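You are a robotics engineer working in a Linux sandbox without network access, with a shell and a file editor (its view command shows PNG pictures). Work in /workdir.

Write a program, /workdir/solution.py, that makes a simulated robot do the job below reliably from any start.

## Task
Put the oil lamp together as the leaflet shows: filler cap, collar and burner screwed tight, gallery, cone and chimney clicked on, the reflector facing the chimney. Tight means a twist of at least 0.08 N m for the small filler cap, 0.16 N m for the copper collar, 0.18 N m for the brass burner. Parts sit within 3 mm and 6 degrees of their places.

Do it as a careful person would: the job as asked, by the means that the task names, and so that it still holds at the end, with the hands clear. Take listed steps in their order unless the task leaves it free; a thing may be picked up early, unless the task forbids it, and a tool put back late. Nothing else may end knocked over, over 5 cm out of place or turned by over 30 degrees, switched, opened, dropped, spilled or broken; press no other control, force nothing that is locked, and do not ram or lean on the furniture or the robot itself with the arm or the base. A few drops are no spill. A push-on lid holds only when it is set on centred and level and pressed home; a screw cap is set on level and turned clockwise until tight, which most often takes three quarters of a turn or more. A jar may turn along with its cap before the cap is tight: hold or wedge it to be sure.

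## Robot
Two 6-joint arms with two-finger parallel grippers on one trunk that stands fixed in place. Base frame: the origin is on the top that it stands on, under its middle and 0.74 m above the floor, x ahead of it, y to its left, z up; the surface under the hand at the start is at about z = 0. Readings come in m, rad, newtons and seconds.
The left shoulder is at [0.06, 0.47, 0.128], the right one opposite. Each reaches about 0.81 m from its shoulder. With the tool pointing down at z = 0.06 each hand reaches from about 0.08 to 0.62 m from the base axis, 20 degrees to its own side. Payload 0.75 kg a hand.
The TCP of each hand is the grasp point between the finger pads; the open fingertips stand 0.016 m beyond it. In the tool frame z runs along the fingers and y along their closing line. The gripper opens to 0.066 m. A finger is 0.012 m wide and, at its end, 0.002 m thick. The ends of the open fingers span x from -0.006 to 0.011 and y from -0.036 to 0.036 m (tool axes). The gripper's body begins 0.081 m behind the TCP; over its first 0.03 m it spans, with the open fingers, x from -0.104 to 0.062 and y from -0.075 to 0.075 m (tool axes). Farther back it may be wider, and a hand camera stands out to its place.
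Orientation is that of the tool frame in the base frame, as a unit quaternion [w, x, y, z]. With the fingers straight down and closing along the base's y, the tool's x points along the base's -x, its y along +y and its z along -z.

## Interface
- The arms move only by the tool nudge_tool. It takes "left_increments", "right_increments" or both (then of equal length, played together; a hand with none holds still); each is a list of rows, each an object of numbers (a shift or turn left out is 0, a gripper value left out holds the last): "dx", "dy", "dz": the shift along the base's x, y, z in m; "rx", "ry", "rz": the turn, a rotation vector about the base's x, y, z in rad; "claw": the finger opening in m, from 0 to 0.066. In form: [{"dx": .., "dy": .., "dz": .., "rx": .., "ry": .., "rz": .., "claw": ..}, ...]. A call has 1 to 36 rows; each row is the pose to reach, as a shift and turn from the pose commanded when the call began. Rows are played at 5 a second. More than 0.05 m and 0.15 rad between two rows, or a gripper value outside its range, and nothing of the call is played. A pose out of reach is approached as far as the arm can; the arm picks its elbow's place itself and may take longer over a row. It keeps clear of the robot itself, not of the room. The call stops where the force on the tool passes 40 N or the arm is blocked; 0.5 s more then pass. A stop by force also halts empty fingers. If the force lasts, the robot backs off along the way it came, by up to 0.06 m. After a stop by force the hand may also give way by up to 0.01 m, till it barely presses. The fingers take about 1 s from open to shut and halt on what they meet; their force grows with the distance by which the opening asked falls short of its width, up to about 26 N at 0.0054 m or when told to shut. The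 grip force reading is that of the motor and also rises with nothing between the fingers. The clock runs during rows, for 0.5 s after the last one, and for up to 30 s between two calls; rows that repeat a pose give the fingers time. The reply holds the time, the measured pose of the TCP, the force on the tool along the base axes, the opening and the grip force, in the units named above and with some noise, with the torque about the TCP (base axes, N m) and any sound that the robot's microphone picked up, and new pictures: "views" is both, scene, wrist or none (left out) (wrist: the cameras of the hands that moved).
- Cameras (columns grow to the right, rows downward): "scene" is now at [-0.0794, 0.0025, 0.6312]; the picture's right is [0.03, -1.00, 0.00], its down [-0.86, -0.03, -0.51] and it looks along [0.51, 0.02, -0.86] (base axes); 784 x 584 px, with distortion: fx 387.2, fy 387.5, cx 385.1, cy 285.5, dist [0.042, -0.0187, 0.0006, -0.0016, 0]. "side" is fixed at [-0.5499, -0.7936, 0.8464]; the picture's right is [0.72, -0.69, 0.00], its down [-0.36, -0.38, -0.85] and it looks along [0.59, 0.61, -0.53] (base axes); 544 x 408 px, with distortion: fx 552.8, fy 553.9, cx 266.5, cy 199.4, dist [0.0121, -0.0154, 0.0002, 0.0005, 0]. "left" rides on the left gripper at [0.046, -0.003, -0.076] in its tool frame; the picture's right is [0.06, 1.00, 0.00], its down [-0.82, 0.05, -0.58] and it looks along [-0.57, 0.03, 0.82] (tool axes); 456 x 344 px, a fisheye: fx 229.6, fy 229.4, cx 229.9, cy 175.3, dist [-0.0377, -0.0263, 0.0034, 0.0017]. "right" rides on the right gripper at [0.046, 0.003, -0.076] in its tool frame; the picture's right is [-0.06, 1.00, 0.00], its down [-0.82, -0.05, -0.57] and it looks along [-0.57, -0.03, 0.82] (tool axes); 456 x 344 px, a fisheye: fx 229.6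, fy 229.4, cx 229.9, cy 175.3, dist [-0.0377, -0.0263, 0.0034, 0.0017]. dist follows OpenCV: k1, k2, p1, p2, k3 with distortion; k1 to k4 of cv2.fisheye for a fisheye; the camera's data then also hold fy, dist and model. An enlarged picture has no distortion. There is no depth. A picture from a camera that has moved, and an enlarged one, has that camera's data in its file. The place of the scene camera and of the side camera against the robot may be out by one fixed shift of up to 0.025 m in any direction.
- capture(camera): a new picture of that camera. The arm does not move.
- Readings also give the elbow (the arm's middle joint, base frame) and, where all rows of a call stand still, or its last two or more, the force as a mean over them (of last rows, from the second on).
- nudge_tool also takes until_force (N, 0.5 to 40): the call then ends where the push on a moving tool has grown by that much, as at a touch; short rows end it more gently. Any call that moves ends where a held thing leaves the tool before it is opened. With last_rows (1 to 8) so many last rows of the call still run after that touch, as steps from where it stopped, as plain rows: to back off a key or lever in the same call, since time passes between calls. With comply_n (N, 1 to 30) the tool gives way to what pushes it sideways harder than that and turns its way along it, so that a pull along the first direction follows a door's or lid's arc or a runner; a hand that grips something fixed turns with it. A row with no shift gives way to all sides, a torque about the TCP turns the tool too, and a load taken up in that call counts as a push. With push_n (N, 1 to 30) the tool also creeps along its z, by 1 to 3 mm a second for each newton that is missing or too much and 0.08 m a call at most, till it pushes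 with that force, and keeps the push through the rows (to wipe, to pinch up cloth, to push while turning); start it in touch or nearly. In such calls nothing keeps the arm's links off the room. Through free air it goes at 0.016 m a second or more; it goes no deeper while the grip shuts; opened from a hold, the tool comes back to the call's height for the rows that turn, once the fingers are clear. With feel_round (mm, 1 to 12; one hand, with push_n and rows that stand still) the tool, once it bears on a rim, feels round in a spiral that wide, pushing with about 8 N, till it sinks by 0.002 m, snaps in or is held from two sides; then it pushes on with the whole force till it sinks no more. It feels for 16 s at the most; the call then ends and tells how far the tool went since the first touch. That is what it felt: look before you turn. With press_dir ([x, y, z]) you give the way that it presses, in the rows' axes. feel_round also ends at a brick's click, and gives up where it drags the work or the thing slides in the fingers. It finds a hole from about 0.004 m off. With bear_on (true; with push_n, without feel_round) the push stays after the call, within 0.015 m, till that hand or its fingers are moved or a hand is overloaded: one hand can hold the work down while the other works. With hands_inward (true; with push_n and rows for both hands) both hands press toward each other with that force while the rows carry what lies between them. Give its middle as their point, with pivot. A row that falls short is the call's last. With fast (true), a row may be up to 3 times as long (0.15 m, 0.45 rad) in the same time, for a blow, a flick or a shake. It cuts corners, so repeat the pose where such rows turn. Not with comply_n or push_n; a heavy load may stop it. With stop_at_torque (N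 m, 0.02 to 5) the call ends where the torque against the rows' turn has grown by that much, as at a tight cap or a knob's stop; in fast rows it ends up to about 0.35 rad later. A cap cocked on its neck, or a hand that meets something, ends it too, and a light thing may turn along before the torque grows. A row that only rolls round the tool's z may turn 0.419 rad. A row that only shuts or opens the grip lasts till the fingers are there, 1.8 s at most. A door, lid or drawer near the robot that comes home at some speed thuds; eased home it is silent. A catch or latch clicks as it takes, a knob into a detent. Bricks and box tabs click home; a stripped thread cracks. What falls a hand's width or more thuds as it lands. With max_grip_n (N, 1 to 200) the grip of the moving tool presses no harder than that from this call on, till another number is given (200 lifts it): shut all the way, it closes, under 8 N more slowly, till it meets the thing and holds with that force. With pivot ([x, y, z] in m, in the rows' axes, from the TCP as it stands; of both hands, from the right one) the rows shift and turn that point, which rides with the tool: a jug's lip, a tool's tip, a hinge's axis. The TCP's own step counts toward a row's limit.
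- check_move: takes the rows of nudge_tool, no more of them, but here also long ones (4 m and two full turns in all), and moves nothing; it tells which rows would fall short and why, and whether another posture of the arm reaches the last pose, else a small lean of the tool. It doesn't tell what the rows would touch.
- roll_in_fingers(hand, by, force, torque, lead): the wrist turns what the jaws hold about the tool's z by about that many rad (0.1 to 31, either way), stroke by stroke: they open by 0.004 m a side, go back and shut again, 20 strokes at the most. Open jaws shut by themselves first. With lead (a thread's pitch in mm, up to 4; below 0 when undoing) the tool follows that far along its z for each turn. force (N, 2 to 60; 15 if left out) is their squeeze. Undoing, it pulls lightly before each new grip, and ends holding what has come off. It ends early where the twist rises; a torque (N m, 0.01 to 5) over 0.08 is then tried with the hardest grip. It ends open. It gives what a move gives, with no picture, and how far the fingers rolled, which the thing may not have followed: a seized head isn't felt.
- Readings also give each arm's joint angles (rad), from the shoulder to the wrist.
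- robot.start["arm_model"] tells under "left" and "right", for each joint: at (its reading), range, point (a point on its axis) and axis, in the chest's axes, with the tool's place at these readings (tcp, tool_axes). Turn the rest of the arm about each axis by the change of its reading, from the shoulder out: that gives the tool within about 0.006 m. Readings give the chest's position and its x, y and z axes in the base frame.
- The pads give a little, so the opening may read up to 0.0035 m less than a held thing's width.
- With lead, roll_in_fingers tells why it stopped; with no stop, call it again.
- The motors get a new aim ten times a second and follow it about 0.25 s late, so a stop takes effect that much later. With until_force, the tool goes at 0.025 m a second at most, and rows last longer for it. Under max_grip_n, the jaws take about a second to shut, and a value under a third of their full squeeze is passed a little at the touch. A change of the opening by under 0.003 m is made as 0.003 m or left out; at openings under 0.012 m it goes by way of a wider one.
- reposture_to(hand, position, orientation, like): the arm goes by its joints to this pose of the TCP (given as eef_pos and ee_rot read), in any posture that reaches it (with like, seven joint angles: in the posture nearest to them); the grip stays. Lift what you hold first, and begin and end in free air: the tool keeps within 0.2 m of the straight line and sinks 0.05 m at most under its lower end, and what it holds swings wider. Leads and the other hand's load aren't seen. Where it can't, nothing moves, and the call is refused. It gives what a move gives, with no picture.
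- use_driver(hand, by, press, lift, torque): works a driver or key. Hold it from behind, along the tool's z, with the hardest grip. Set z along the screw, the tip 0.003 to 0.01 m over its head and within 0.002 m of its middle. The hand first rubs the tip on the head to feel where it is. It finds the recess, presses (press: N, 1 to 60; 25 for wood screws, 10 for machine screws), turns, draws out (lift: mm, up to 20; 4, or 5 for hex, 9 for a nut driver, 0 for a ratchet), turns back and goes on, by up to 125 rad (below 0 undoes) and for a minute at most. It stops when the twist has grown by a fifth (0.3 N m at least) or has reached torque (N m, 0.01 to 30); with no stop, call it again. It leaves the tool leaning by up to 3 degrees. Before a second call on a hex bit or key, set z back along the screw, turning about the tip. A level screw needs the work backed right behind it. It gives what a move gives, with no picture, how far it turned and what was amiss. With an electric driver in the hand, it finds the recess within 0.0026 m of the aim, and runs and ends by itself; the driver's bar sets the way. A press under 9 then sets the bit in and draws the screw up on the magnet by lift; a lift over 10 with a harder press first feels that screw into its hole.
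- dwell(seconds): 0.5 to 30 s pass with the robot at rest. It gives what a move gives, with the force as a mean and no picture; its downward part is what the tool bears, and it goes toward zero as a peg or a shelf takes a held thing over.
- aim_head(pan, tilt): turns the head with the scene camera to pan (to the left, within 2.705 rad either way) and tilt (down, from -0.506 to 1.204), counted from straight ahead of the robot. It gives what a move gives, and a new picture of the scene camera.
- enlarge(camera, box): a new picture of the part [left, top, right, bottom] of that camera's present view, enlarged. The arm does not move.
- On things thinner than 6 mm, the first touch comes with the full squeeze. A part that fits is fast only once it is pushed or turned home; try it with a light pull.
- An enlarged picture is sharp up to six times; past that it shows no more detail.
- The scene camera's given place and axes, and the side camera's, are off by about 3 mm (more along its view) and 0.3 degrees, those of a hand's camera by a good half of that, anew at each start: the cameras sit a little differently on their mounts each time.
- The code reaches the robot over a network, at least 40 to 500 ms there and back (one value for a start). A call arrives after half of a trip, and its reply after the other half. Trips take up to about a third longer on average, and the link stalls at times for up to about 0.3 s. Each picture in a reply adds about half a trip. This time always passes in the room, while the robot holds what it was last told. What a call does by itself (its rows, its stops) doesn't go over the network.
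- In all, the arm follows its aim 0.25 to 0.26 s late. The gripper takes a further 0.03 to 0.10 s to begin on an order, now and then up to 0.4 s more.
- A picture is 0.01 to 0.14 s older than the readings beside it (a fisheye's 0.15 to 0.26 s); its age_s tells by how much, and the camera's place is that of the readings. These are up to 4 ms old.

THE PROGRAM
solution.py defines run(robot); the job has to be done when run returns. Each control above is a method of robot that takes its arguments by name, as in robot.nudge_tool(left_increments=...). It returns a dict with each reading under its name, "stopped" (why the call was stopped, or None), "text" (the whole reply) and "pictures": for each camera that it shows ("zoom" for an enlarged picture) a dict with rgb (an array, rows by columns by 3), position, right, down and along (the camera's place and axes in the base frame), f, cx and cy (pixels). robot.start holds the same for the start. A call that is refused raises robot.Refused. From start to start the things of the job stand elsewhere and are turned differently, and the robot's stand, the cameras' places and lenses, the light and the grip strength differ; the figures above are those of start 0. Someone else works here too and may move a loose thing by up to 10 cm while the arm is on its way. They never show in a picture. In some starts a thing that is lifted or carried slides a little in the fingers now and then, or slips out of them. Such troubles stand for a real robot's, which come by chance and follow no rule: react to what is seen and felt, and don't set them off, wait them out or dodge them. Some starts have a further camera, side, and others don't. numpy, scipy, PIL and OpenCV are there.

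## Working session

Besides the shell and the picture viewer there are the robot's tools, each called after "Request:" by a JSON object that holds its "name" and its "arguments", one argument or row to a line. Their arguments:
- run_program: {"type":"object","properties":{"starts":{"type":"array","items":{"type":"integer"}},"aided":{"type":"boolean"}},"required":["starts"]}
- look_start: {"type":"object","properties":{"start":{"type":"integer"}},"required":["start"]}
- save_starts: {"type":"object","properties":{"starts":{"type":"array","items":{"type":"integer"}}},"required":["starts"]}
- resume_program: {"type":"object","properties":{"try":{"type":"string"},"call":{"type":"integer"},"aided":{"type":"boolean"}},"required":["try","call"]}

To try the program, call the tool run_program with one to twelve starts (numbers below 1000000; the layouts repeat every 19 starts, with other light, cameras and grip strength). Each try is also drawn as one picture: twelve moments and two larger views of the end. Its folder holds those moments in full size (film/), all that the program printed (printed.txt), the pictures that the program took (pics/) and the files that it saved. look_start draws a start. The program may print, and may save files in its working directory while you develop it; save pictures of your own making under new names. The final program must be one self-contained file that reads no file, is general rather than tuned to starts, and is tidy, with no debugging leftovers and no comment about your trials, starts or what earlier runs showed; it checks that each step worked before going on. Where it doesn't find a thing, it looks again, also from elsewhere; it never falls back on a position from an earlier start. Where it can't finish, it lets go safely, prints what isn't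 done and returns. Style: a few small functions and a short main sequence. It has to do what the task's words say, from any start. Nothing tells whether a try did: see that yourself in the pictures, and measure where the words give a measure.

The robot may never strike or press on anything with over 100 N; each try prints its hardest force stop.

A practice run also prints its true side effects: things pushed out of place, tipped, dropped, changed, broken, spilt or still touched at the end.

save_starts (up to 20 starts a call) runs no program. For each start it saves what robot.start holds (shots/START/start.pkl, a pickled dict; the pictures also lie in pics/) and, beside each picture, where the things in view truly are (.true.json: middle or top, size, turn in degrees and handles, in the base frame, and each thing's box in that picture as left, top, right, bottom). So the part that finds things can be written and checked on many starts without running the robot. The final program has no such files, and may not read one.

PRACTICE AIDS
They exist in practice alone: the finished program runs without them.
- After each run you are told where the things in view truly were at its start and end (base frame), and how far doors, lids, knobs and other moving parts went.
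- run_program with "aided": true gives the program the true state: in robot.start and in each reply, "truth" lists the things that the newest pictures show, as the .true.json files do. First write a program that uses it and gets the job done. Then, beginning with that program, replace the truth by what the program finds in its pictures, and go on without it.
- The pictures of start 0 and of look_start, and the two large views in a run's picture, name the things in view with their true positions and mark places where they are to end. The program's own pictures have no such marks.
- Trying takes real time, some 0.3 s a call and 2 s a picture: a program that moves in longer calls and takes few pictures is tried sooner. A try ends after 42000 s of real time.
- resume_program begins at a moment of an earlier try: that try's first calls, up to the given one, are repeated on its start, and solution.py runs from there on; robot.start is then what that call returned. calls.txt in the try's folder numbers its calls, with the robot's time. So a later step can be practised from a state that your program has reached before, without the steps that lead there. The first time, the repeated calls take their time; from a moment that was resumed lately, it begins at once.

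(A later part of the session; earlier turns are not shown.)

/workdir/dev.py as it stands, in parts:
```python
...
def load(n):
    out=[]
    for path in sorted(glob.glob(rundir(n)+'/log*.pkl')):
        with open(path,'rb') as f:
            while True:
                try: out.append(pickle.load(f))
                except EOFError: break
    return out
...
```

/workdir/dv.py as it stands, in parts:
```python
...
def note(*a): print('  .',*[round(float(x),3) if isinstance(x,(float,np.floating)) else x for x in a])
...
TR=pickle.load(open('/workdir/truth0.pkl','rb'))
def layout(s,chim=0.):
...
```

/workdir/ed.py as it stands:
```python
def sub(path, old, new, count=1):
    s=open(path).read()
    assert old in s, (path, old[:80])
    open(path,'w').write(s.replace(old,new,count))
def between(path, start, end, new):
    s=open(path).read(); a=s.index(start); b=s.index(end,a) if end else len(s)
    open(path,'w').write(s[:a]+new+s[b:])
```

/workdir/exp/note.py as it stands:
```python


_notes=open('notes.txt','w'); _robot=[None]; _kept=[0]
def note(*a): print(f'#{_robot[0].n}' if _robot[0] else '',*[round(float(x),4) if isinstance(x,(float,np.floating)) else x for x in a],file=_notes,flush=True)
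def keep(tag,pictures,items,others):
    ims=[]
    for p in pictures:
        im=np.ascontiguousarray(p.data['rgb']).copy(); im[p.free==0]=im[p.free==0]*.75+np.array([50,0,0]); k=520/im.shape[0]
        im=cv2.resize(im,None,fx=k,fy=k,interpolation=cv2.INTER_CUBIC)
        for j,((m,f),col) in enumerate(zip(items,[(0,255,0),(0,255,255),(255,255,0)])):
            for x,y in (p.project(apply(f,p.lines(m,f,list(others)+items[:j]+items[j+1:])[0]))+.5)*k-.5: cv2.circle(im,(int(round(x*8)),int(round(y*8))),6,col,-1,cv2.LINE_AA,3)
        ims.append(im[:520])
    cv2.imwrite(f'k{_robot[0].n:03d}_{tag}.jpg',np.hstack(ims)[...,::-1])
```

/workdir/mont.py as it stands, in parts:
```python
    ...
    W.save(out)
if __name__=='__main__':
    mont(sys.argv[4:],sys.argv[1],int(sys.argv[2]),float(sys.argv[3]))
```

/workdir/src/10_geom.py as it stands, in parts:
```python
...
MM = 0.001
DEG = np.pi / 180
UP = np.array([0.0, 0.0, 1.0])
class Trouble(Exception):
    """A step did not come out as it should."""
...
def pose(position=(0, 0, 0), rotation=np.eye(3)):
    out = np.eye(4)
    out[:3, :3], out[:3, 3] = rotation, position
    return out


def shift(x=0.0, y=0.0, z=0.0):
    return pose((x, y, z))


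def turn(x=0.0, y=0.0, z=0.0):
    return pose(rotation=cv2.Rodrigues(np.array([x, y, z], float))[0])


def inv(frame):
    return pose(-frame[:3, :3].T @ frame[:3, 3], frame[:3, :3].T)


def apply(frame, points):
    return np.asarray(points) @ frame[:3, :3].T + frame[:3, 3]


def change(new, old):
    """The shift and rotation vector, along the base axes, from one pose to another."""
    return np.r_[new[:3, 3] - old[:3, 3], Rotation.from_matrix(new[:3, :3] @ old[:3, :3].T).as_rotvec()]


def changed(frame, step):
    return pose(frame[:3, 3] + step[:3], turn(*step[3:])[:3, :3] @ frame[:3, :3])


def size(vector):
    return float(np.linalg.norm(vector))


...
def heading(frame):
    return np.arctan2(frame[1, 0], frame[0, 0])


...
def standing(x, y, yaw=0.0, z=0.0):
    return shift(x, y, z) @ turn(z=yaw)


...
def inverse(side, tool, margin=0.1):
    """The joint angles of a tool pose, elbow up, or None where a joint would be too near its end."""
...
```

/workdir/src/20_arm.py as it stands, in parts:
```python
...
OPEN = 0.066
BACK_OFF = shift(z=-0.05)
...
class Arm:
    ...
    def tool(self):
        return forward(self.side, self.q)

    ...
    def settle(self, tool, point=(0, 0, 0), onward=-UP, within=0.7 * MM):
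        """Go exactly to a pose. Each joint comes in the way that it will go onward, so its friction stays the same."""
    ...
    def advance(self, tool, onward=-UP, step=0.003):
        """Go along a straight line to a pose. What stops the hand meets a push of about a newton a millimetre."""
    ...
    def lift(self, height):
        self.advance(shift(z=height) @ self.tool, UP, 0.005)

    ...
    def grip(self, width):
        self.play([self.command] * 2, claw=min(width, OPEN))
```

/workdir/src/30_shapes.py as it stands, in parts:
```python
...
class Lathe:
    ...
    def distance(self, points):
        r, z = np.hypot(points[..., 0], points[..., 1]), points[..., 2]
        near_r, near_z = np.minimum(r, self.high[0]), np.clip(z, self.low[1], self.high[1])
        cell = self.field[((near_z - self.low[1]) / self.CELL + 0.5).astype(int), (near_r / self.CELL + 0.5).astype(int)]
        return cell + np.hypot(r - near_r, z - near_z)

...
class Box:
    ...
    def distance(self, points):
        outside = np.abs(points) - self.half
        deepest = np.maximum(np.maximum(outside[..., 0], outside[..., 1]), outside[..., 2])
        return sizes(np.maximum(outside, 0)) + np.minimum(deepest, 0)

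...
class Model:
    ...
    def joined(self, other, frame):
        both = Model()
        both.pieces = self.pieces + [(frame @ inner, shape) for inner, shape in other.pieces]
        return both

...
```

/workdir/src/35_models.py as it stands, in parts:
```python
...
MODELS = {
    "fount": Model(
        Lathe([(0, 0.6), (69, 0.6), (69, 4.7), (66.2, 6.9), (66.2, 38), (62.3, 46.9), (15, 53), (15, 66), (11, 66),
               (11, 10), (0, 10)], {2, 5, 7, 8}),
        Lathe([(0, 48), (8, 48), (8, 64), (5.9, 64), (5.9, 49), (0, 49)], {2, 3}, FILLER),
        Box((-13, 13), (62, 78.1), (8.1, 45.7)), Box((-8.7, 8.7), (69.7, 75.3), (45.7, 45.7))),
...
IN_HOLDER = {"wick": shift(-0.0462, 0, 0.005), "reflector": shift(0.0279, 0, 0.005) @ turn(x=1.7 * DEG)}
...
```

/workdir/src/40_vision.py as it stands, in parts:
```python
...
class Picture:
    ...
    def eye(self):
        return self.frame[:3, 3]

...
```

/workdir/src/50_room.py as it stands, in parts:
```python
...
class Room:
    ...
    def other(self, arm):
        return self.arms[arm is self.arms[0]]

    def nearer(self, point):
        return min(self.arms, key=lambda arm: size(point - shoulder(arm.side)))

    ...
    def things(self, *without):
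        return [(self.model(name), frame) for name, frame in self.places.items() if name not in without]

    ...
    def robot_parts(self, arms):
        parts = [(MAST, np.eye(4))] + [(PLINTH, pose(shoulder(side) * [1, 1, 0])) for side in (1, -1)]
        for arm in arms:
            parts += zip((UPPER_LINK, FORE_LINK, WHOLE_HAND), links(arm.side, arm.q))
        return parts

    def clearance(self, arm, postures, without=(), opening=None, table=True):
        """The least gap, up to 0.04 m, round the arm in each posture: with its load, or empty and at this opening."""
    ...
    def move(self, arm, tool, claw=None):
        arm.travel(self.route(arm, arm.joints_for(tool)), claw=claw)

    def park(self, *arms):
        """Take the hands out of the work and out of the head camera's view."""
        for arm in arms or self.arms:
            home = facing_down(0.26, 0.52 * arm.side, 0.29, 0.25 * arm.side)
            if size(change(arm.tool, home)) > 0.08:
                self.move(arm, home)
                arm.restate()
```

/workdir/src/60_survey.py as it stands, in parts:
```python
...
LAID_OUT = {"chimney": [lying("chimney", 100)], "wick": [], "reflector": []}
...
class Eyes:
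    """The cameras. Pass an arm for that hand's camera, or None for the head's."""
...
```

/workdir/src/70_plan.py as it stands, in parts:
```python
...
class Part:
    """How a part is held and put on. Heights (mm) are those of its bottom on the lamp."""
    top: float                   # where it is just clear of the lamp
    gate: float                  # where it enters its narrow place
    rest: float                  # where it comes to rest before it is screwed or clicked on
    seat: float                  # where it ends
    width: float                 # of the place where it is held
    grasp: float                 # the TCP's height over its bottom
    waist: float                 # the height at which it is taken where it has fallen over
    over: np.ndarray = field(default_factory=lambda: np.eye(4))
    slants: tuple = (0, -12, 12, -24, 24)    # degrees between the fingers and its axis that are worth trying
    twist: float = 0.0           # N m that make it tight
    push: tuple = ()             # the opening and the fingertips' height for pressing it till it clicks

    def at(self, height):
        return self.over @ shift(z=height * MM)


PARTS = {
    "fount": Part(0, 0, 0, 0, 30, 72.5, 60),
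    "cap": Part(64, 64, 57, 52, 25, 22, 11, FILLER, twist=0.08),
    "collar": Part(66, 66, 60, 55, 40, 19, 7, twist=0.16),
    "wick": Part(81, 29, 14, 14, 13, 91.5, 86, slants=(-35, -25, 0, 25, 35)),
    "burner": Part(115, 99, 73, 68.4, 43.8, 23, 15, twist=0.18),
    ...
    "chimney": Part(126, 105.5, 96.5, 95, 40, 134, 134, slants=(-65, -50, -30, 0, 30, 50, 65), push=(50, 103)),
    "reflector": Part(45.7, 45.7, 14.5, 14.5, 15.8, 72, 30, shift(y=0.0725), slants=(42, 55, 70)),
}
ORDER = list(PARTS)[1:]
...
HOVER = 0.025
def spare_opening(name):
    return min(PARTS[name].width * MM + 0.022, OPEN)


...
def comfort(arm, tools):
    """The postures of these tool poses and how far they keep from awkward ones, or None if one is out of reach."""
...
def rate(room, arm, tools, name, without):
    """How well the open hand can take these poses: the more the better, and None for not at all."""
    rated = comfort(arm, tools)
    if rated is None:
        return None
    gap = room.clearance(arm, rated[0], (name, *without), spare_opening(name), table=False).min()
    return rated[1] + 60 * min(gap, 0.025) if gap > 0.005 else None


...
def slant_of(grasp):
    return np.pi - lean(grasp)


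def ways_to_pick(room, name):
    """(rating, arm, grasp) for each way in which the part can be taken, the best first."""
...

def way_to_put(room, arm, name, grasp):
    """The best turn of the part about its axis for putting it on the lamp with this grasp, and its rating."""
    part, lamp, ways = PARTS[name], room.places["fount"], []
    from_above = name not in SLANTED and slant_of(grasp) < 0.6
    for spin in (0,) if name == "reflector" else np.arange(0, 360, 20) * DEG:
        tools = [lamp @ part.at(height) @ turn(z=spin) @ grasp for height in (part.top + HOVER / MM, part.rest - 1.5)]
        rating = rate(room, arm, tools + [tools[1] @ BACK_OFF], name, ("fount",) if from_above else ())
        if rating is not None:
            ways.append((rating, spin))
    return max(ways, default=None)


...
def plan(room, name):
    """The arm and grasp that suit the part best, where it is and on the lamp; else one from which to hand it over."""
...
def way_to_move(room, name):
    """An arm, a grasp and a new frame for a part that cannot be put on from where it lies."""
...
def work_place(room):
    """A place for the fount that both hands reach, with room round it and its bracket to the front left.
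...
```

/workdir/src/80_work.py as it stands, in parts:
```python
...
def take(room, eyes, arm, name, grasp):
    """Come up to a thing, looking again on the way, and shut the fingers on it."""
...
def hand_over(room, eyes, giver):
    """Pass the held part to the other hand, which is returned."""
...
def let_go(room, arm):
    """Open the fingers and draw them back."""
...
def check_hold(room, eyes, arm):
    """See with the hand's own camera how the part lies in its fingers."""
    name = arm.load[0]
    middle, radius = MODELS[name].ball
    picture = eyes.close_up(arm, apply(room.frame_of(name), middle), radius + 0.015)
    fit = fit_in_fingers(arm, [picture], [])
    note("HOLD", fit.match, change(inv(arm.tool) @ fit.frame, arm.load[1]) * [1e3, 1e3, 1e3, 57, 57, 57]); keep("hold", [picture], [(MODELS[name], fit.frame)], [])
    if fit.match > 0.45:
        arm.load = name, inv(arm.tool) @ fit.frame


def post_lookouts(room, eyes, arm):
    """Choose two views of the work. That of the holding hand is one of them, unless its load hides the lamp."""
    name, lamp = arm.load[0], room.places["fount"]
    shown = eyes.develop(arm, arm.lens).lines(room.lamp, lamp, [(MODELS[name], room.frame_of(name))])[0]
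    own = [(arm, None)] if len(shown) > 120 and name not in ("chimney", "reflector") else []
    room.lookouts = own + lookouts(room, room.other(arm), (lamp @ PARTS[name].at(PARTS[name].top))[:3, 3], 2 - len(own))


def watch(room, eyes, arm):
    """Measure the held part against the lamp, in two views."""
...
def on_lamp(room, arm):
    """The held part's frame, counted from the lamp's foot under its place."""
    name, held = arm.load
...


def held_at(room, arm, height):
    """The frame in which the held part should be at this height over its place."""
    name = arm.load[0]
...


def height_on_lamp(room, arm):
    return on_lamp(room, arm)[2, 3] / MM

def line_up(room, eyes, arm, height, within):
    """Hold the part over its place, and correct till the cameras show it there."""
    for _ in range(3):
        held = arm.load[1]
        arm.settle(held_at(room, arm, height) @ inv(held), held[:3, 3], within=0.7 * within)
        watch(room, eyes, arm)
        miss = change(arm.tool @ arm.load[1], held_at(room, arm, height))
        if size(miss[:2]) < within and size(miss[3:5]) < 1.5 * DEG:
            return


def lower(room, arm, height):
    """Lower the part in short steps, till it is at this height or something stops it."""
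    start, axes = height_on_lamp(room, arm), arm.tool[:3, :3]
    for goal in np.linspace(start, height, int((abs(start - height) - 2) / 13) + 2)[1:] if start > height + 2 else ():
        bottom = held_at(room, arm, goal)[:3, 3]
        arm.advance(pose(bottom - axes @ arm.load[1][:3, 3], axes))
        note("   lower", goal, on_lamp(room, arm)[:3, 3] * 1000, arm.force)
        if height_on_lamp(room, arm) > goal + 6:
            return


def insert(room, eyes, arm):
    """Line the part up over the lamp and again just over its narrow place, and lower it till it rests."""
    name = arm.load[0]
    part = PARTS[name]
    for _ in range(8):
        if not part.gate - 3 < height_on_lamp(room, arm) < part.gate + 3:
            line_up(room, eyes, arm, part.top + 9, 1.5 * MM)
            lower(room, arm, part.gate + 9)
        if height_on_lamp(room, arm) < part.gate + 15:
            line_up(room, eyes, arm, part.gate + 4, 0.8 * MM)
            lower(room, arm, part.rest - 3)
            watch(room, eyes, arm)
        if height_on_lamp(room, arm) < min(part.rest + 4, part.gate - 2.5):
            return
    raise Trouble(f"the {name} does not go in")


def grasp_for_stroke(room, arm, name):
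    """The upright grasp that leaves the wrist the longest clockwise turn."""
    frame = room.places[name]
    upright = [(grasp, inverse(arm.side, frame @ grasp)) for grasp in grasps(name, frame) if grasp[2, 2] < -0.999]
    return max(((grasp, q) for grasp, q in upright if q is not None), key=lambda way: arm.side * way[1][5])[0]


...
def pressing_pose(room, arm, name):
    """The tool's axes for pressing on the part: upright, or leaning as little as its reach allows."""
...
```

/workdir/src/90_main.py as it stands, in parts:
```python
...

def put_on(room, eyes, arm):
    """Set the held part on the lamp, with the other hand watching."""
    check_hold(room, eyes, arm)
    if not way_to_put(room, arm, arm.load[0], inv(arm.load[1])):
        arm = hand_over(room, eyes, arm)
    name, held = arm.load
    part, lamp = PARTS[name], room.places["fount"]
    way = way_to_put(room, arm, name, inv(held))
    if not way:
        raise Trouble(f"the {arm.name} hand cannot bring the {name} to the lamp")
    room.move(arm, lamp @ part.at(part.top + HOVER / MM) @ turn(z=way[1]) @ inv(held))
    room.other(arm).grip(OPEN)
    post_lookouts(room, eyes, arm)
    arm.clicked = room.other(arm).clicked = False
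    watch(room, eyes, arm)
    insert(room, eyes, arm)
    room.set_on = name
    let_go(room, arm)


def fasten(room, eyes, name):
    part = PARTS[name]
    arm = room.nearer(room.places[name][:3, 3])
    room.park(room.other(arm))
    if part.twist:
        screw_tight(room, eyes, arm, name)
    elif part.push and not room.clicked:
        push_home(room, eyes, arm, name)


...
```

```bash
cd /workdir && cat > e1.py <<'E'
from ed import *
sub('src/70_plan.py','if gap > 0.005 else None','if gap > 0.002 else None')
sub('src/70_plan.py','''    twist: float = 0.0 ''','''    shank: float = 0.0           # the height on it of what enters the narrow place
    twist: float = 0.0 ''')
sub('src/70_plan.py','slants=(-35, -25, 0, 25, 35))','slants=(-35, -25, 0, 25, 35), shank=52)')
sub('src/70_plan.py','def way_to_put(room, arm, name, grasp):','def way_to_put(room, arm, name, grasp, first_spin=0):')
sub('src/70_plan.py','np.arange(0, 360, 20) * DEG','np.arange(first_spin, 360, 20) * DEG')
between('src/80_work.py','def line_up','def grasp_for_stroke','''def line_up(room, eyes, arm, height, within):
    """Hold the part upright over its place, and correct till the cameras show it there."""
    shank = shift(z=PARTS[arm.load[0]].shank * MM)
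    for _ in range(3):
        arm.settle(held_at(room, arm, height) @ inv(arm.load[1]), (arm.load[1] @ shank)[:3, 3], within=0.7 * within)
        watch(room, eyes, arm)
        miss = change(arm.tool @ arm.load[1] @ shank, held_at(room, arm, height) @ shank)
        if size(miss[:2]) < within and size(miss[3:5]) < 1.5 * DEG:
            return


def lower(room, arm, height):
    """Lower the part in short steps, till it is at this height or something stops it."""
    start, axes, shank = height_on_lamp(room, arm), arm.tool[:3, :3], PARTS[arm.load[0]].shank * MM * UP
    for goal in np.linspace(start, height, int((start - height - 2) / 13) + 2)[1:] if start > height + 2 else ():
        arm.advance(pose(apply(held_at(room, arm, goal), shank) - axes @ apply(arm.load[1], shank), axes))
        note("   lower", goal, on_lamp(room, arm)[:3, 3] * 1000, arm.force)
        if height_on_lamp(room, arm) > goal + 4:
            return


def insert(room, eyes, arm):
    """Line the part up over the lamp and again just over its narrow place, and lower it. Returns whether it went in."""
    part = PARTS[arm.load[0]]
    for _ in range(3):
        if not part.gate - 4 < height_on_lamp(room, arm) < part.gate + 3:
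            line_up(room, eyes, arm, part.top + 9, 1.5 * MM)
            lower(room, arm, part.gate + 9)
        if height_on_lamp(room, arm) < part.gate + 15:
            line_up(room, eyes, arm, part.gate + 4, 0.8 * MM)
            lower(room, arm, part.rest - 3)
            watch(room, eyes, arm)
        if height_on_lamp(room, arm) < min(part.rest + 4, part.gate - 2.5):
            return True
    return False


def raise_off_lamp(room, arm):
    frame = on_lamp(room, arm)
    if size(frame[:2, 3]) < 0.03:
        arm.lift(max(PARTS[arm.load[0]].top * MM + HOVER - frame[2, 3], 0.01))


''')
between('src/90_main.py','def put_on','def fasten','''def put_on(room, eyes, arm):
    """Set the held part on the lamp, with the other hand watching. Where it sticks, try it turned a little."""
    name = arm.load[0]
    check_hold(room, eyes, arm)
    if not way_to_put(room, arm, name, inv(arm.load[1])):
        arm = hand_over(room, eyes, arm)
    part, watcher = PARTS[name], room.other(arm)
    watcher.grip(OPEN)
    arm.clicked = watcher.clicked = False
    for first_spin in (0, 8, 15, 4, 12):
        if way := way_to_put(room, arm, name, inv(arm.load[1]), first_spin):
            room.move(arm, room.places["fount"] @ part.at(part.top + HOVER / MM) @ turn(z=way[1]) @ inv(arm.load[1]))
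            post_lookouts(room, eyes, arm)
            watch(room, eyes, arm)
            if insert(room, eyes, arm):
                room.set_on = name
                return let_go(room, arm)
            raise_off_lamp(room, arm)
            room.park(watcher)
    raise Trouble(f"the {name} does not go in")


''')
sub('src/90_main.py','''        name = arm.load[0]
        frame = on_lamp(room, arm)
        if size(frame[:2, 3]) < 0.03:
            arm.lift(max(PARTS[name].top * MM + HOVER - frame[2, 3], 0.01))
''','''        raise_off_lamp(room, arm)
''')
E
python e1.py; cat > t24.py <<'E'
from dv import *
import dv,sys,time
dv.note=lambda *a:None
BASE=[layout(s).places for s in range(19)]
def synth(seed):
    rng=np.random.default_rng(seed); room=layout(0)
    def gap(n,f,items): return min([m.distance(apply(inv(p)@f,MODELS[n].skin),1).min() for m,p in items]+[MODELS[n].distance(apply(inv(f)@p,m.skin),1).min() for m,p in items],default=1)
    while 1:
        room.places={}; a=rng.integers(19)
        for n in ['leaflet','fount','holder','chimney','cap','collar','burner','gallery','cone']:
            for _ in range(60):
                s=a if n in('leaflet','fount') else rng.integers(19); b=BASE[s][n]
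                xy=(np.array(TR[s][n]['centre'][:2]) if n=='chimney' else b[:2,3])+rng.normal(0,.012 if n=='leaflet' else .025,2)
                f=standing(*xy,heading(b)+rng.normal(0,.08) if n in('leaflet','holder') else rng.uniform(-3.14,3.14))@(LAID_OUT['chimney'][0] if n=='chimney' else np.eye(4))
                r=np.hypot(xy[0]-.06,abs(xy[1])-.47)
                if (n=='leaflet' or .16<r<.56) and gap(n,f,room.things())>.029 and gap(n,f,room.robot_parts([]))>.015: room.places[n]=f; break
            else: break
        else: break
    room.places.update({p:room.places['holder']@IN_HOLDER[p] for p in IN_HOLDER}); return room,rng
def dry(room,rng):
    eyes=Eyes(room); f0=room.places['fount']; g,h=work_place(room); res=[]; bad=False
    if not (size(change(g,f0)[:2])<.012 and abs(change(g,f0)[5])<10*DEG):
        for r,arm,grasp in ways_to_pick(room,'fount'):
            way=[changed(f0,change(g,f0)*k)@grasp for k in np.linspace(0,1,8)]
            if rate(room,arm,way+[way[-1]@BACK_OFF],'fount',()) is not None: break
        else: res.append('FOUNT-NONE')
    room.places['fount']=g
    gp=min(m.distance(apply(inv(p)@g,room.lamp.skin)).min() for m,p in room.things('fount')+room.robot_parts([]))
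    for n in ORDER:
        p=plan(room,n); tag=''; part=PARTS[n]
        if not p:
            try: room.places[n]=way_to_move(room,n)[2]; p=plan(room,n); tag='M'
            except Trouble: tag='NONE%d'%len(ways_to_pick(room,n))
        if p:
            arm,grasp=p; t=room.places[n]@grasp; c=room.clearance(arm,comfort(arm,[t,t@BACK_OFF])[0],(n,),spare_opening(n),table=False).min()
            w=way_to_put(room,arm,n,grasp); tag+=arm.name[0]+'%d'%round(slant_of(grasp)/DEG)+('' if w else 'H')+('(%d)'%(c*1e3) if c<.006 else '')+('R' if n=='reflector' and grasp[2,3]>.12 else '')
        room.places.pop(n); room.in_holder.discard(n); g=room.places['fount']
        if p and w:
            arm.read=inverse(arm.side,g@part.at(part.top+25)@turn(z=w[1])@grasp); arm.opening=part.width*MM; arm.load=n,inv(grasp)
            try: post_lookouts(room,eyes,arm)
            except Trouble: tag+='-NONEWATCH'
            arm.load=None; arm.take(room.robot.last)
        room.places[n]=g@part.at(part.rest); arm=room.nearer(room.places[n][:3,3])
        if part.push:
            try: pressing_pose(room,arm,n)
            except Trouble: tag+='-NONEPRESS'
        if part.twist:
            q=inverse(arm.side,room.places[n]@grasp_for_stroke(room,arm,n)); qs=np.tile(q,(24,1)); qs[:,5]=np.linspace(-3,3,24)
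            c=room.clearance(arm,qs,(n,'fount'),spare_opening(n)).min()
            if c<.015: tag+='-NONESPIN%d'%(c*1e3)
        room.places.pop(n); room.lamp=room.lamp.joined(MODELS[n],part.at(part.seat))
        if part.twist: room.places['fount']=g@turn(z=-rng.uniform(0,9)*DEG)
        res.append(n[:3]+':'+tag)
    return f"{f0[:2,3]}->{g[:2,3]} {h} gap {gp*1e3:.0f} "+' '.join(res)
if __name__=='__main__':
    for seed in range(int(sys.argv[1]),int(sys.argv[2])):
        print(seed,dry(*(synth(seed) if seed>=19 else (layout(seed),np.random.default_rng(0)))),flush=True)
E
export OMP_NUM_THREADS=1 OPENBLAS_NUM_THREADS=1; (timeout 560 python t24.py 0 55 > /tmp/a.txt 2>&1 &); timeout 560 python t24.py 55 110 > /tmp/b.txt 2>&1; sleep 5; cat /tmp/a.txt /tmp/b.txt | wc -l;  cat /tmp/a.txt /tmp/b.txt | grep "NONE\|Error"
```

```text
96
1 [0.16 0.09]->[0.16 0.04] 0.006 gap 40 cap:l0-NONESPIN-2 col:l0 wic:l35 bur:l0 gal:r0 con:r0 chi:r80 ref:l42
8 [ 0.29 -0.07]->[ 0.17 -0.03] 0.006 gap 40 cap:l0-NONESPIN-4 col:l0 wic:l25 bur:r0 gal:r12 con:r0 chi:r95 ref:l42
9 [0.33 0.1 ]->[0.15 0.04] 0.006 gap 30 cap:l0-NONESPIN-3 col:l0 wic:l35 bur:r0 gal:l0 con:r0 chi:r80 ref:l42
13 [ 0.14 -0.04]->[ 0.16 -0.04] 0.006 gap 41 cap:l12-NONESPIN-12 col:l0 wic:l25 bur:r0 gal:r0 con:r0 chi:r65 ref:l42
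15 [0.33 0.13]->[0.17 0.03] 0.006 gap 41 cap:r0-NONESPIN1 col:l0 wic:l35 bur:l0 gal:r0 con:r0 chi:r95(5) ref:l42
18 [ 0.34 -0.06]->[0.21 0.03] 0.05 gap 8 cap:l0 col:l0-NONESPIN9 wic:l35 bur:r0-NONESPIN14 gal:r0 con:r0 chi:r65 ref:l61R
23 [ 0.26 -0.13]->[ 0.15 -0.06] 0.006 gap 10 cap:r24-NONESPIN-15 col:r0 wic:l25 bur:r0 gal:r0 con:l0 chi:r65 ref:l42
27 [ 0.27 -0.08]->[ 0.16 -0.04] 0.006 gap 41 cap:l0-NONESPIN-12 col:l0 wic:l25 bur:r0 gal:r0 con:l0 chi:r65 ref:l42
32 [ 0.18 -0.1 ]->[ 0.16 -0.04] 0.006 gap 40 cap:l24-NONESPIN-12 col:l0 wic:l25 bur:r0 gal:r0 con:r0 chi:r65 ref:l75R
33 [ 0.15 -0.03]->[ 0.16 -0.02] 0.006 gap 36 cap:l0-NONESPIN-15 col:l12 wic:l25 bur:r0 gal:r0 con:r0 chi:r65 ref:l42
34 [0.17 0.09]->[0.16 0.04] 0.006 gap 40 cap:l0-NONESPIN-2 col:l0 wic:l35 bur:r0 gal:r0 con:r0 chi:r80 ref:l42
35 [0.19 0.09]->[0.16 0.04] 0.006 gap 41 cap:l0-NONESPIN-2 col:l0 wic:l35 bur:r0 gal:r0 con:r0 chi:r65 ref:l42
38 [0.33 0.06]->[0.26 0.02] 0.006 gap 9 cap:l0 col:l0 wic:l25 bur:NONE0 gal:l0 con:r0 chi:r65 ref:l42
42 [0.15 0.09]->[0.15 0.05] 0.006 gap 10 cap:l0-NONESPIN-8 col:l0 wic:l25 bur:r12 gal:r0 con:r12 chi:r65 ref:l42
44 [0.4  0.03]->[0.16 0.03] 0.006 gap 40 cap:r0-NONESPIN-6 col:l0 wic:l35 bur:r0 gal:r0 con:r0 chi:r80 ref:l42
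46 [0.3  0.06]->[0.15 0.04] 0.006 gap 26 cap:l0-NONESPIN-12 col:l0 wic:l35 bur:r0 gal:l0 con:l0 chi:r95 ref:l42
47 [0.12 0.07]->[0.16 0.04] 0.006 gap 41 cap:l0-NONESPIN-2 col:l0 wic:l35 bur:r0 gal:r0 con:r0 chi:r65 ref:l42
57 [0.16 0.1 ]->[0.16 0.04] 0.006 gap 41 cap:l0-NONESPIN-6 col:l0 wic:l35 bur:r0 gal:r0 con:r0 chi:r65 ref:l42
68 [0.36 0.12]->[0.15 0.04] 0.006 gap 13 cap:l12-NONESPIN-12 col:l12 wic:l35 bur:r0 gal:r12 con:l0 chi:r65 ref:l42
69 [0.12 0.12]->[0.16 0.04] 0.006 gap 41 cap:l12-NONESPIN-2 col:l0 wic:l35 bur:r12 gal:r0 con:r0 chi:r80 ref:l42
77 [0.17 0.09]->[0.15 0.04] 0.006 gap 21 cap:l0-NONESPIN-12 col:l0 wic:l25 bur:r0 gal:l0 con:r0 chi:r65 ref:l42
78 [ 0.16 -0.05]->[ 0.16 -0.04] 0.006 gap 37 cap:l0-NONESPIN-8 col:l0 wic:l25 bur:r0 gal:r0 con:r0 chi:r65 ref:l42
79 [0.25 0.08]->[0.16 0.04] 0.006 gap 41 cap:l0-NONESPIN-2 col:l0 wic:l35 bur:r0 gal:r0 con:r0 chi:r65 ref:l42
80 [0.25 0.09]->[0.15 0.04] 0.006 gap 30 cap:l0-NONESPIN-12 col:l0 wic:l25 bur:r0 gal:r0 con:r0 chi:r80 ref:l42
81 [0.19 0.09]->[0.16 0.04] 0.006 gap 41 cap:l0-NONESPIN-2 col:l0 wic:l35 bur:r0 gal:r0 con:r0 chi:r80 ref:l42
82 [ 0.14 -0.08]->[ 0.16 -0.04] 0.006 gap 41 cap:l0-NONESPIN-12 col:l0 wic:l25 bur:r12 gal:r0 con:r0 chi:r65 ref:l61R
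85 [ 0.14 -0.03]->[ 0.16 -0.03] 0.006 gap 38 cap:l0-NONESPIN-12 col:l0 wic:l25 bur:r0 gal:r0 con:r0 chi:r65 ref:l42
91 [ 0.16 -0.04]->[ 0.16 -0.04] 0.006 gap 41 cap:l0-NONESPIN-12 col:l0 wic:l25 bur:l0 gal:r0 con:l0 chi:r80 ref:l42
96 [0.32 0.17]->[0.15 0.05] 0.006 gap 33 cap:r0-NONESPIN-8 col:l0 wic:l25 bur:r0 gal:l0 con:r0 chi:r65 ref:l42
97 [0.18 0.06]->[0.18 0.03] 0.006 gap 40 cap:l0-NONESPIN10 col:l0 wic:l35 bur:r0 gal:r0 con:r0 chi:r65 ref:l42
98 [0.24 0.09]->[0.18 0.03] 0.006 gap 36 cap:r0-NONESPIN10 col:l0 wic:l35 bur:r0 gal:r0 con:r0 chi:r95 ref:l42
102 [ 0.28 -0.05]->[ 0.28 -0.03] 0.006 gap 40 cap:l0-NONESPIN0 col:l0-NONESPIN13 wic:l25 bur:r0 gal:r0 con:l12 chi:r95 ref:l42
```

```bash
cd /workdir && ls && wc -l src/*.py && cat mk.sh && cat src/70_plan.py
```

```text
__pycache__
c1.py
c2.pkl
c2.py
c3.py
c4.py
c5.py
c6.py
c7.py
c8.py
c9.py
cal.py
d1.pkl
d1.py
d2.py
d3.py
dev.py
dv.py
e1.py
ed.py
exp
hist
ins.sh
mk.sh
mont.py
pics
prof.py
runs
sh.pkl
shots
solution.py
src
start0
t1.py
t10.py
t11.py
t12.py
t13.py
t14.py
t15.py
t16.py
t17.py
t18.py
t19.py
t2.py
t20.py
t21.py
t22.py
t23.py
t24.py
t3.py
t4.py
t5.py
t6.py
t7.py
t8.py
t9.py
tb.sh
truth0.pkl
v
  135 src/10_geom.py
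  157 src/20_arm.py
  142 src/30_shapes.py
   71 src/35_models.py
  161 src/40_vision.py
  138 src/50_room.py
  196 src/60_survey.py
  105 src/65_calib.py
  248 src/70_plan.py
  319 src/80_work.py
  190 src/90_main.py
 1862 total
# usage: mk.sh eN [checkpoint file]
cat src/*.py exp/note.py exp/log.py exp/$1.py > solution.py
if [ -n "$2" ]; then python -c "
import base64,pickle,sys
b=open('$2','rb').read(); print('resume at call',pickle.loads(b)['n'],file=sys.stderr); print('CKPT=',base64.b64encode(b))" >> solution.py; fi
python -m py_compile solution.py


# ---------------------------------------------------------------- planning grasps

@dataclass
class Part:
    """How a part is held and put on. Heights (mm) are those of its bottom on the lamp."""
    top: float                   # where it is just clear of the lamp
    gate: float                  # where it enters its narrow place
    rest: float                  # where it comes to rest before it is screwed or clicked on
    seat: float                  # where it ends
    width: float                 # of the place where it is held
    grasp: float                 # the TCP's height over its bottom
    waist: float                 # the height at which it is taken where it has fallen over
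    over: np.ndarray = field(default_factory=lambda: np.eye(4))
    slants: tuple = (0, -12, 12, -24, 24)    # degrees between the fingers and its axis that are worth trying
    shank: float = 0.0           # the height on it of what enters the narrow place
    twist: float = 0.0           # N m that make it tight
    push: tuple = ()             # the opening and the fingertips' height for pressing it till it clicks

    def at(self, height):
        return self.over @ shift(z=height * MM)


PARTS = {
    "fount": Part(0, 0, 0, 0, 30, 72.5, 60),
    "cap": Part(64, 64, 57, 52, 25, 22, 11, FILLER, twist=0.08),
    "collar": Part(66, 66, 60, 55, 40, 19, 7, twist=0.16),
    "wick": Part(81, 29, 14, 14, 13, 91.5, 86, slants=(-35, -25, 0, 25, 35), shank=52),
    "burner": Part(115, 99, 73, 68.4, 43.8, 23, 15, twist=0.18),
    "gallery": Part(115, 102.5, 94, 92.5, 59.2, 18, 5, push=(30, 2.5)),
    "cone": Part(115, 102.5, 96.5, 95, 32, 22, 11, push=(16, 30.4)),
    "chimney": Part(126, 105.5, 96.5, 95, 40, 134, 134, slants=(-65, -50, -30, 0, 30, 50, 65), push=(50, 103)),
    "reflector": Part(45.7, 45.7, 14.5, 14.5, 15.8, 72, 30, shift(y=0.0725), slants=(42, 55, 70)),
}
ORDER = list(PARTS)[1:]
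SLANTED = ("wick", "chimney", "reflector")
HOVER = 0.025


def spare_opening(name):
    return min(PARTS[name].width * MM + 0.022, OPEN)


def grasp_at(height, spin, slant, back=0.0):
    """A tool frame that aims at the part's axis at this height (mm), slant degrees from its top."""
    return shift(z=height * MM) @ turn(z=spin) @ turn(y=np.pi + slant * DEG) @ shift(z=-back)


def reflector_grasps(fallen):
    """By the edges of its stem, or by the rim of its dish, along the slope there."""
    part = PARTS["reflector"]
    heights, slants = ((part.grasp, part.waist), (55, 70, 90, 110)) if fallen else ((part.grasp,), part.slants)
    stem = [grasp_at(height, spin * np.pi / 2, way * slant, 0.005)
            for height, spin, way, slant in product(heights, (1, -1), (1, -1), slants)]
    rim = [shift(y=-0.009) @ grasp_at(134.5, spin, slant, 0.047) @ turn(x=-0.256 * np.cos(spin))
           for spin in (0, np.pi) for slant in (-75, -60, -45, -30, 30, 45, 60, 75)]
    return [tool for tool in stem if meets_only_waist("reflector", tool)] + ([] if fallen else rim)


def meets_only_waist(name, grasp):
    """Whether the hand keeps off the rest of the part, as off the burner's knob."""
    return hand((PARTS[name].width + 10) * MM, OPEN).distance(apply(inv(grasp), MODELS[name].skin)).min() > 0.003


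def grasps(name, frame=np.eye(4)):
    """Tool frames, in the part's own, that hold it as it stands or lies."""
    part, tilt, spins = PARTS[name], lean(frame), np.arange(0, 360, 15) * DEG
    if name == "reflector":
        return reflector_grasps(tilt > 0.6)
    if tilt < 0.6:
        found = [grasp_at(part.grasp, spin, slant) for spin in spins for slant in part.slants]
    elif tilt > 2.7:
        found = [grasp_at(part.waist, spin, slant, 0.005) for spin in spins for slant in (160, 180, 200)]
    else:
        spins = np.arctan2(frame[2, 1], frame[2, 0]) + np.array([0, 15, -15, 180, 195, 165]) * DEG
        found = [grasp_at(part.waist, spin, way * slant, 0.003 * (name != "chimney"))
                 for spin in spins for way in (1, -1) for slant in (52, 65, 80, 95, 110, 125, 140, 155)]
    return [grasp for grasp in found if name != "burner" or meets_only_waist(name, grasp)]


def off_the_table(name, frame, grasp):
    """The grasp, drawn back till the open fingers keep off the table, or None where they would lose their hold."""
    tool = frame @ grasp
    lowest = apply(tool, hand(spare_opening(name)).skin)[:, 2].min()
    back = max((0.0005 if name == "reflector" else 0.002) - lowest, 0) / max(-tool[2, 2], 0.1)
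    return grasp @ shift(z=-back) if back < (0.005 if lean(frame) < 0.6 or name == "chimney" else 0.01) else None


def comfort(arm, tools):
    """The postures of these tool poses and how far they keep from awkward ones, or None if one is out of reach."""
    postures = [inverse(arm.side, tool) for tool in tools]
    if any(q is None for q in postures) or np.abs(np.diff(postures, axis=0)).max(initial=0) > 1:
        return None
    q = np.array(postures)
    return q, -(np.maximum(0.7 - q[:, 2], 0) + np.maximum(q[:, 2] - 2.3, 0) + np.maximum(0.8 - q[:, 4], 0)
                + 0.15 * q[:, 3] ** 2 + 0.02 * q[:, 5] ** 2).max()


def rate(room, arm, tools, name, without):
    """How well the open hand can take these poses: the more the better, and None for not at all."""
    rated = comfort(arm, tools)
    if rated is None:
        return None
    gap = room.clearance(arm, rated[0], (name, *without), spare_opening(name), table=False).min()
    return rated[1] + 60 * min(gap, 0.025) if gap > 0.002 else None


def lift_for(room, name):
    return 0.09 if name == "chimney" else 0.06 if name in room.in_holder else 0.05


def slant_of(grasp):
    return np.pi - lean(grasp)


def ways_to_pick(room, name):
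    """(rating, arm, grasp) for each way in which the part can be taken, the best first."""
    frame, ways = room.places[name], []
    possible = [off_the_table(name, frame, grasp) for grasp in grasps(name, frame)]
    for arm, grasp in product(room.arms, [grasp for grasp in possible if grasp is not None]):
        tool = frame @ grasp
        rating = rate(room, arm, [tool @ BACK_OFF, tool, shift(z=lift_for(room, name)) @ tool], name, ())
        if rating is not None:
            ways.append((rating - (name not in SLANTED) * 2 * slant_of(tool) - 2 * abs(tool[2, 1]), arm, grasp))
    return sorted(ways, key=lambda way: -way[0])


def way_to_put(room, arm, name, grasp, first_spin=0):
    """The best turn of the part about its axis for putting it on the lamp with this grasp, and its rating."""
    part, lamp, ways = PARTS[name], room.places["fount"], []
    from_above = name not in SLANTED and slant_of(grasp) < 0.6
    for spin in (0,) if name == "reflector" else np.arange(first_spin, 360, 20) * DEG:
        tools = [lamp @ part.at(height) @ turn(z=spin) @ grasp for height in (part.top + HOVER / MM, part.rest - 1.5)]
        rating = rate(room, arm, tools + [tools[1] @ BACK_OFF], name, ("fount",) if from_above else ())
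        if rating is not None:
            ways.append((rating, spin))
    return max(ways, default=None)


def gap_between_hands(name, first, second):
    swept = hand(PARTS[name].width * MM - 0.003, spare_opening(name))
    return min(swept.distance(apply(inv(one) @ other, swept.skin)).min() for one, other in ((first, second), (second, first)))


def way_to_hand_over(room, giver, name, grasp, least_gap=0.0):
    """A frame for the part in the air, and a grasp by which the other hand can take it there and put it on, or None."""
    taker, ways = room.other(giver), []
    gaps = [(gap_between_hands(name, grasp, each), each) for each in grasps(name)]
    apart = sorted((pair for pair in gaps if pair[0] > least_gap), key=lambda pair: slant_of(pair[1]) - 200 * min(pair[0], 0.008))
    takes = list(islice((each for _, each in apart[:40] if way_to_put(room, taker, name, each)), 6))
    places = room.random.uniform([0.15, -0.12, 0.12], [0.45, 0.12, 0.36], (2500 * bool(takes), 3))
    for frame in (pose(place, Rotation.random(random_state=room.random).as_matrix()) for place in places):
        giving = comfort(giver, [frame @ grasp, frame @ grasp @ BACK_OFF])
        for rank, each in enumerate(takes if giving else ()):
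            if taking := comfort(taker, [frame @ each, frame @ each @ BACK_OFF]):
                ways.append((giving[1] + taking[1] - 0.05 * rank, frame, each, giving[0], taking[0]))
    for _, frame, each, giving, taking in sorted(ways, key=lambda way: -way[0])[:80]:
        if min(room.clearance(arm, q, (name,), OPEN).min() for arm, q in ((giver, giving), (taker, taking))) > 0.03:
            if min(model.distance(apply(inv(place) @ frame, MODELS[name].skin)).min() for model, place in room.things(name)) > 0.025:
                return frame, each
    return None


def plan(room, name):
    """The arm and grasp that suit the part best, where it is and on the lamp; else one from which to hand it over."""
    best, puts, ways = (-np.inf, None), {}, ways_to_pick(room, name)
    for rating, arm, grasp in ways:
        kind = (arm, *grasp[2].round(2))
        if rating > best[0] and kind not in puts:
            puts[kind] = put = way_to_put(room, arm, name, grasp)
            if put and min(rating, put[0]) > best[0]:
                best = min(rating, put[0]), (arm, grasp)
    return best[1] or next(((arm, grasp) for gap, (_, arm, grasp) in product((0.003, 0.0018), ways[:24])
                            if way_to_hand_over(room, arm, name, grasp, gap)), None)


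def spots_for(room, arm, name, grasp, rests):
    """Frames in free places of the table at which this grasp can set the part down, lying like one of the rests."""
    things = room.things(name) + room.robot_parts([])
    for (x, y, yaw), rest in product(room.random.uniform([0.1, -0.38, -np.pi], [0.42, 0.38, np.pi], (300, 3)), rests):
        frame = standing(x, y, yaw) @ shift(*-rest[:2, 3]) @ rest
        tool, skin = frame @ grasp, apply(frame, MODELS[name].skin)
        if (min(model.distance(apply(inv(place), skin)).min() for model, place in things) > 0.035
                and rate(room, arm, [tool @ BACK_OFF, tool, shift(z=0.05) @ tool], name, ()) is not None):
            yield frame


def way_to_move(room, name):
    """An arm, a grasp and a new frame for a part that cannot be put on from where it lies."""
    here = room.places[name]
    for _, arm, grasp in ways_to_pick(room, name)[:3]:
        for frame in islice(spots_for(room, arm, name, grasp, [here]), 8):
            room.places[name] = frame
            helps = plan(room, name)
            room.places[name] = here
            if helps:
                return arm, grasp, frame
    raise Trouble(f"no hand can take the {name}")


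def lookouts(room, arm, target, count):
    """One posture, or two well apart, from which this hand's camera sees what the other hand does at the target."""
    worker, found = room.other(arm), []
    outward = np.arctan2(*(target - shoulder(arm.side))[1::-1])
    screens = [(*thing, 0.025) for thing in room.things("fount") + room.robot_parts([]) + [(PALM, worker.tool)]]
    screens.append((room.lamp, room.places["fount"], 0.005))
    for azimuth, tilt, roll, distance, aside in room.random.uniform([-1.7, 0.3, -3, 0.25, 0.2], [1.7, 1.5, 3, 0.42, 0.8], (900 * count, 5)):
        tool = viewpoint(arm, target, outward + azimuth, tilt, roll, distance, aside)
        sight = (apply(tool, arm.mount[:3, 3]) - target) / distance
        ray = target + np.linspace(0.035, 0.85 * distance, 30)[:, None] * sight
        rated = 0.2 < sight[2] < 0.6 and comfort(arm, [tool])
        if (rated and all(model.distance(apply(inv(frame), ray)).min() > gap for model, frame, gap in screens)
                and room.clearance(arm, rated[0])[0] > 0.035):
            rating = rated[1] + min(abs(sight @ worker.tool[:3, 1]), 0.6) * (count == 1) - sight[2] - 2 * distance
            found.append((rating, np.arctan2(sight[1], sight[0]), rated[0][0]))
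    if len(found) < count:
        raise Trouble(f"the {arm.name} hand has no place to watch from")
    best = max(combinations(found, count), key=lambda views: sum(view[0] for view in views) + 4 * abs(np.sin(views[0][1] - views[-1][1])))
    note("LOOKOUTS", len(found), [(round(view[0], 2), round(view[1] / DEG)) for view in best])
    return [(arm, view[2]) for view in best]


def work_place(room):
    """A place for the fount that both hands reach, with room round it and its bracket to the front left.

    Returns it with the height at which the fount gets there.
    """
    here, places = room.places["fount"], []
    swing = wrap(heading(here) + 35 * DEG)
    swing *= abs(swing) > 15 * DEG
    foot = np.array([(x * MM, y * MM, z) for x, y in disc(70) + disc(45) + disc(15) + [(-13, 79), (13, 79)] for z in (0.005, 0.03)])
    things = room.things("fount") + room.robot_parts([])
    tall = [(room.model(name), room.places[name]) for name in ("leaflet", "reflector") if name in room.places]
    for x, y in [here[:2, 3], *product(np.arange(0.15, 0.37, 0.01), np.arange(-0.1, 0.1, 0.01))]:
        reach = np.hypot(x - 0.06, abs(y) + 0.47)
        if reach < 0.57:
            way = [standing(*(here[:2, 3] + k * ([x, y] - here[:2, 3])), heading(here) - k * swing) for k in np.linspace(0.1, 1, 10)]
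            points = np.array([apply(frame, foot) for frame in way])
            low, high = (np.min([model.distance(apply(inv(frame), points + rise * UP)).min(1) for model, frame in things], 0)
                         for rise in (0, 0.042))
            mast = [[x, y, z] for z in (0.1, 0.16, 0.22)]
            air = min([model.distance(apply(inv(frame), mast), 0.2).min() for model, frame in tall], default=1)
            cost = (size([x, y] - here[:2, 3]) + 10 * max(reach - 0.52, 0) + 8 * max(0.035 - low[-1], 0) + 6 * max(0.15 - air, 0)
                    + 0.12 * (low.min() < 0.008) + 10 * (min(high.min(), low[-1]) < 0.008))
            places.append((cost, way[-1], 0.006 if low.min() >= 0.008 else 0.05))
    note("work place", min(places, key=lambda place: place[0])[0])
    return min(places, key=lambda place: place[0])[1:]
```

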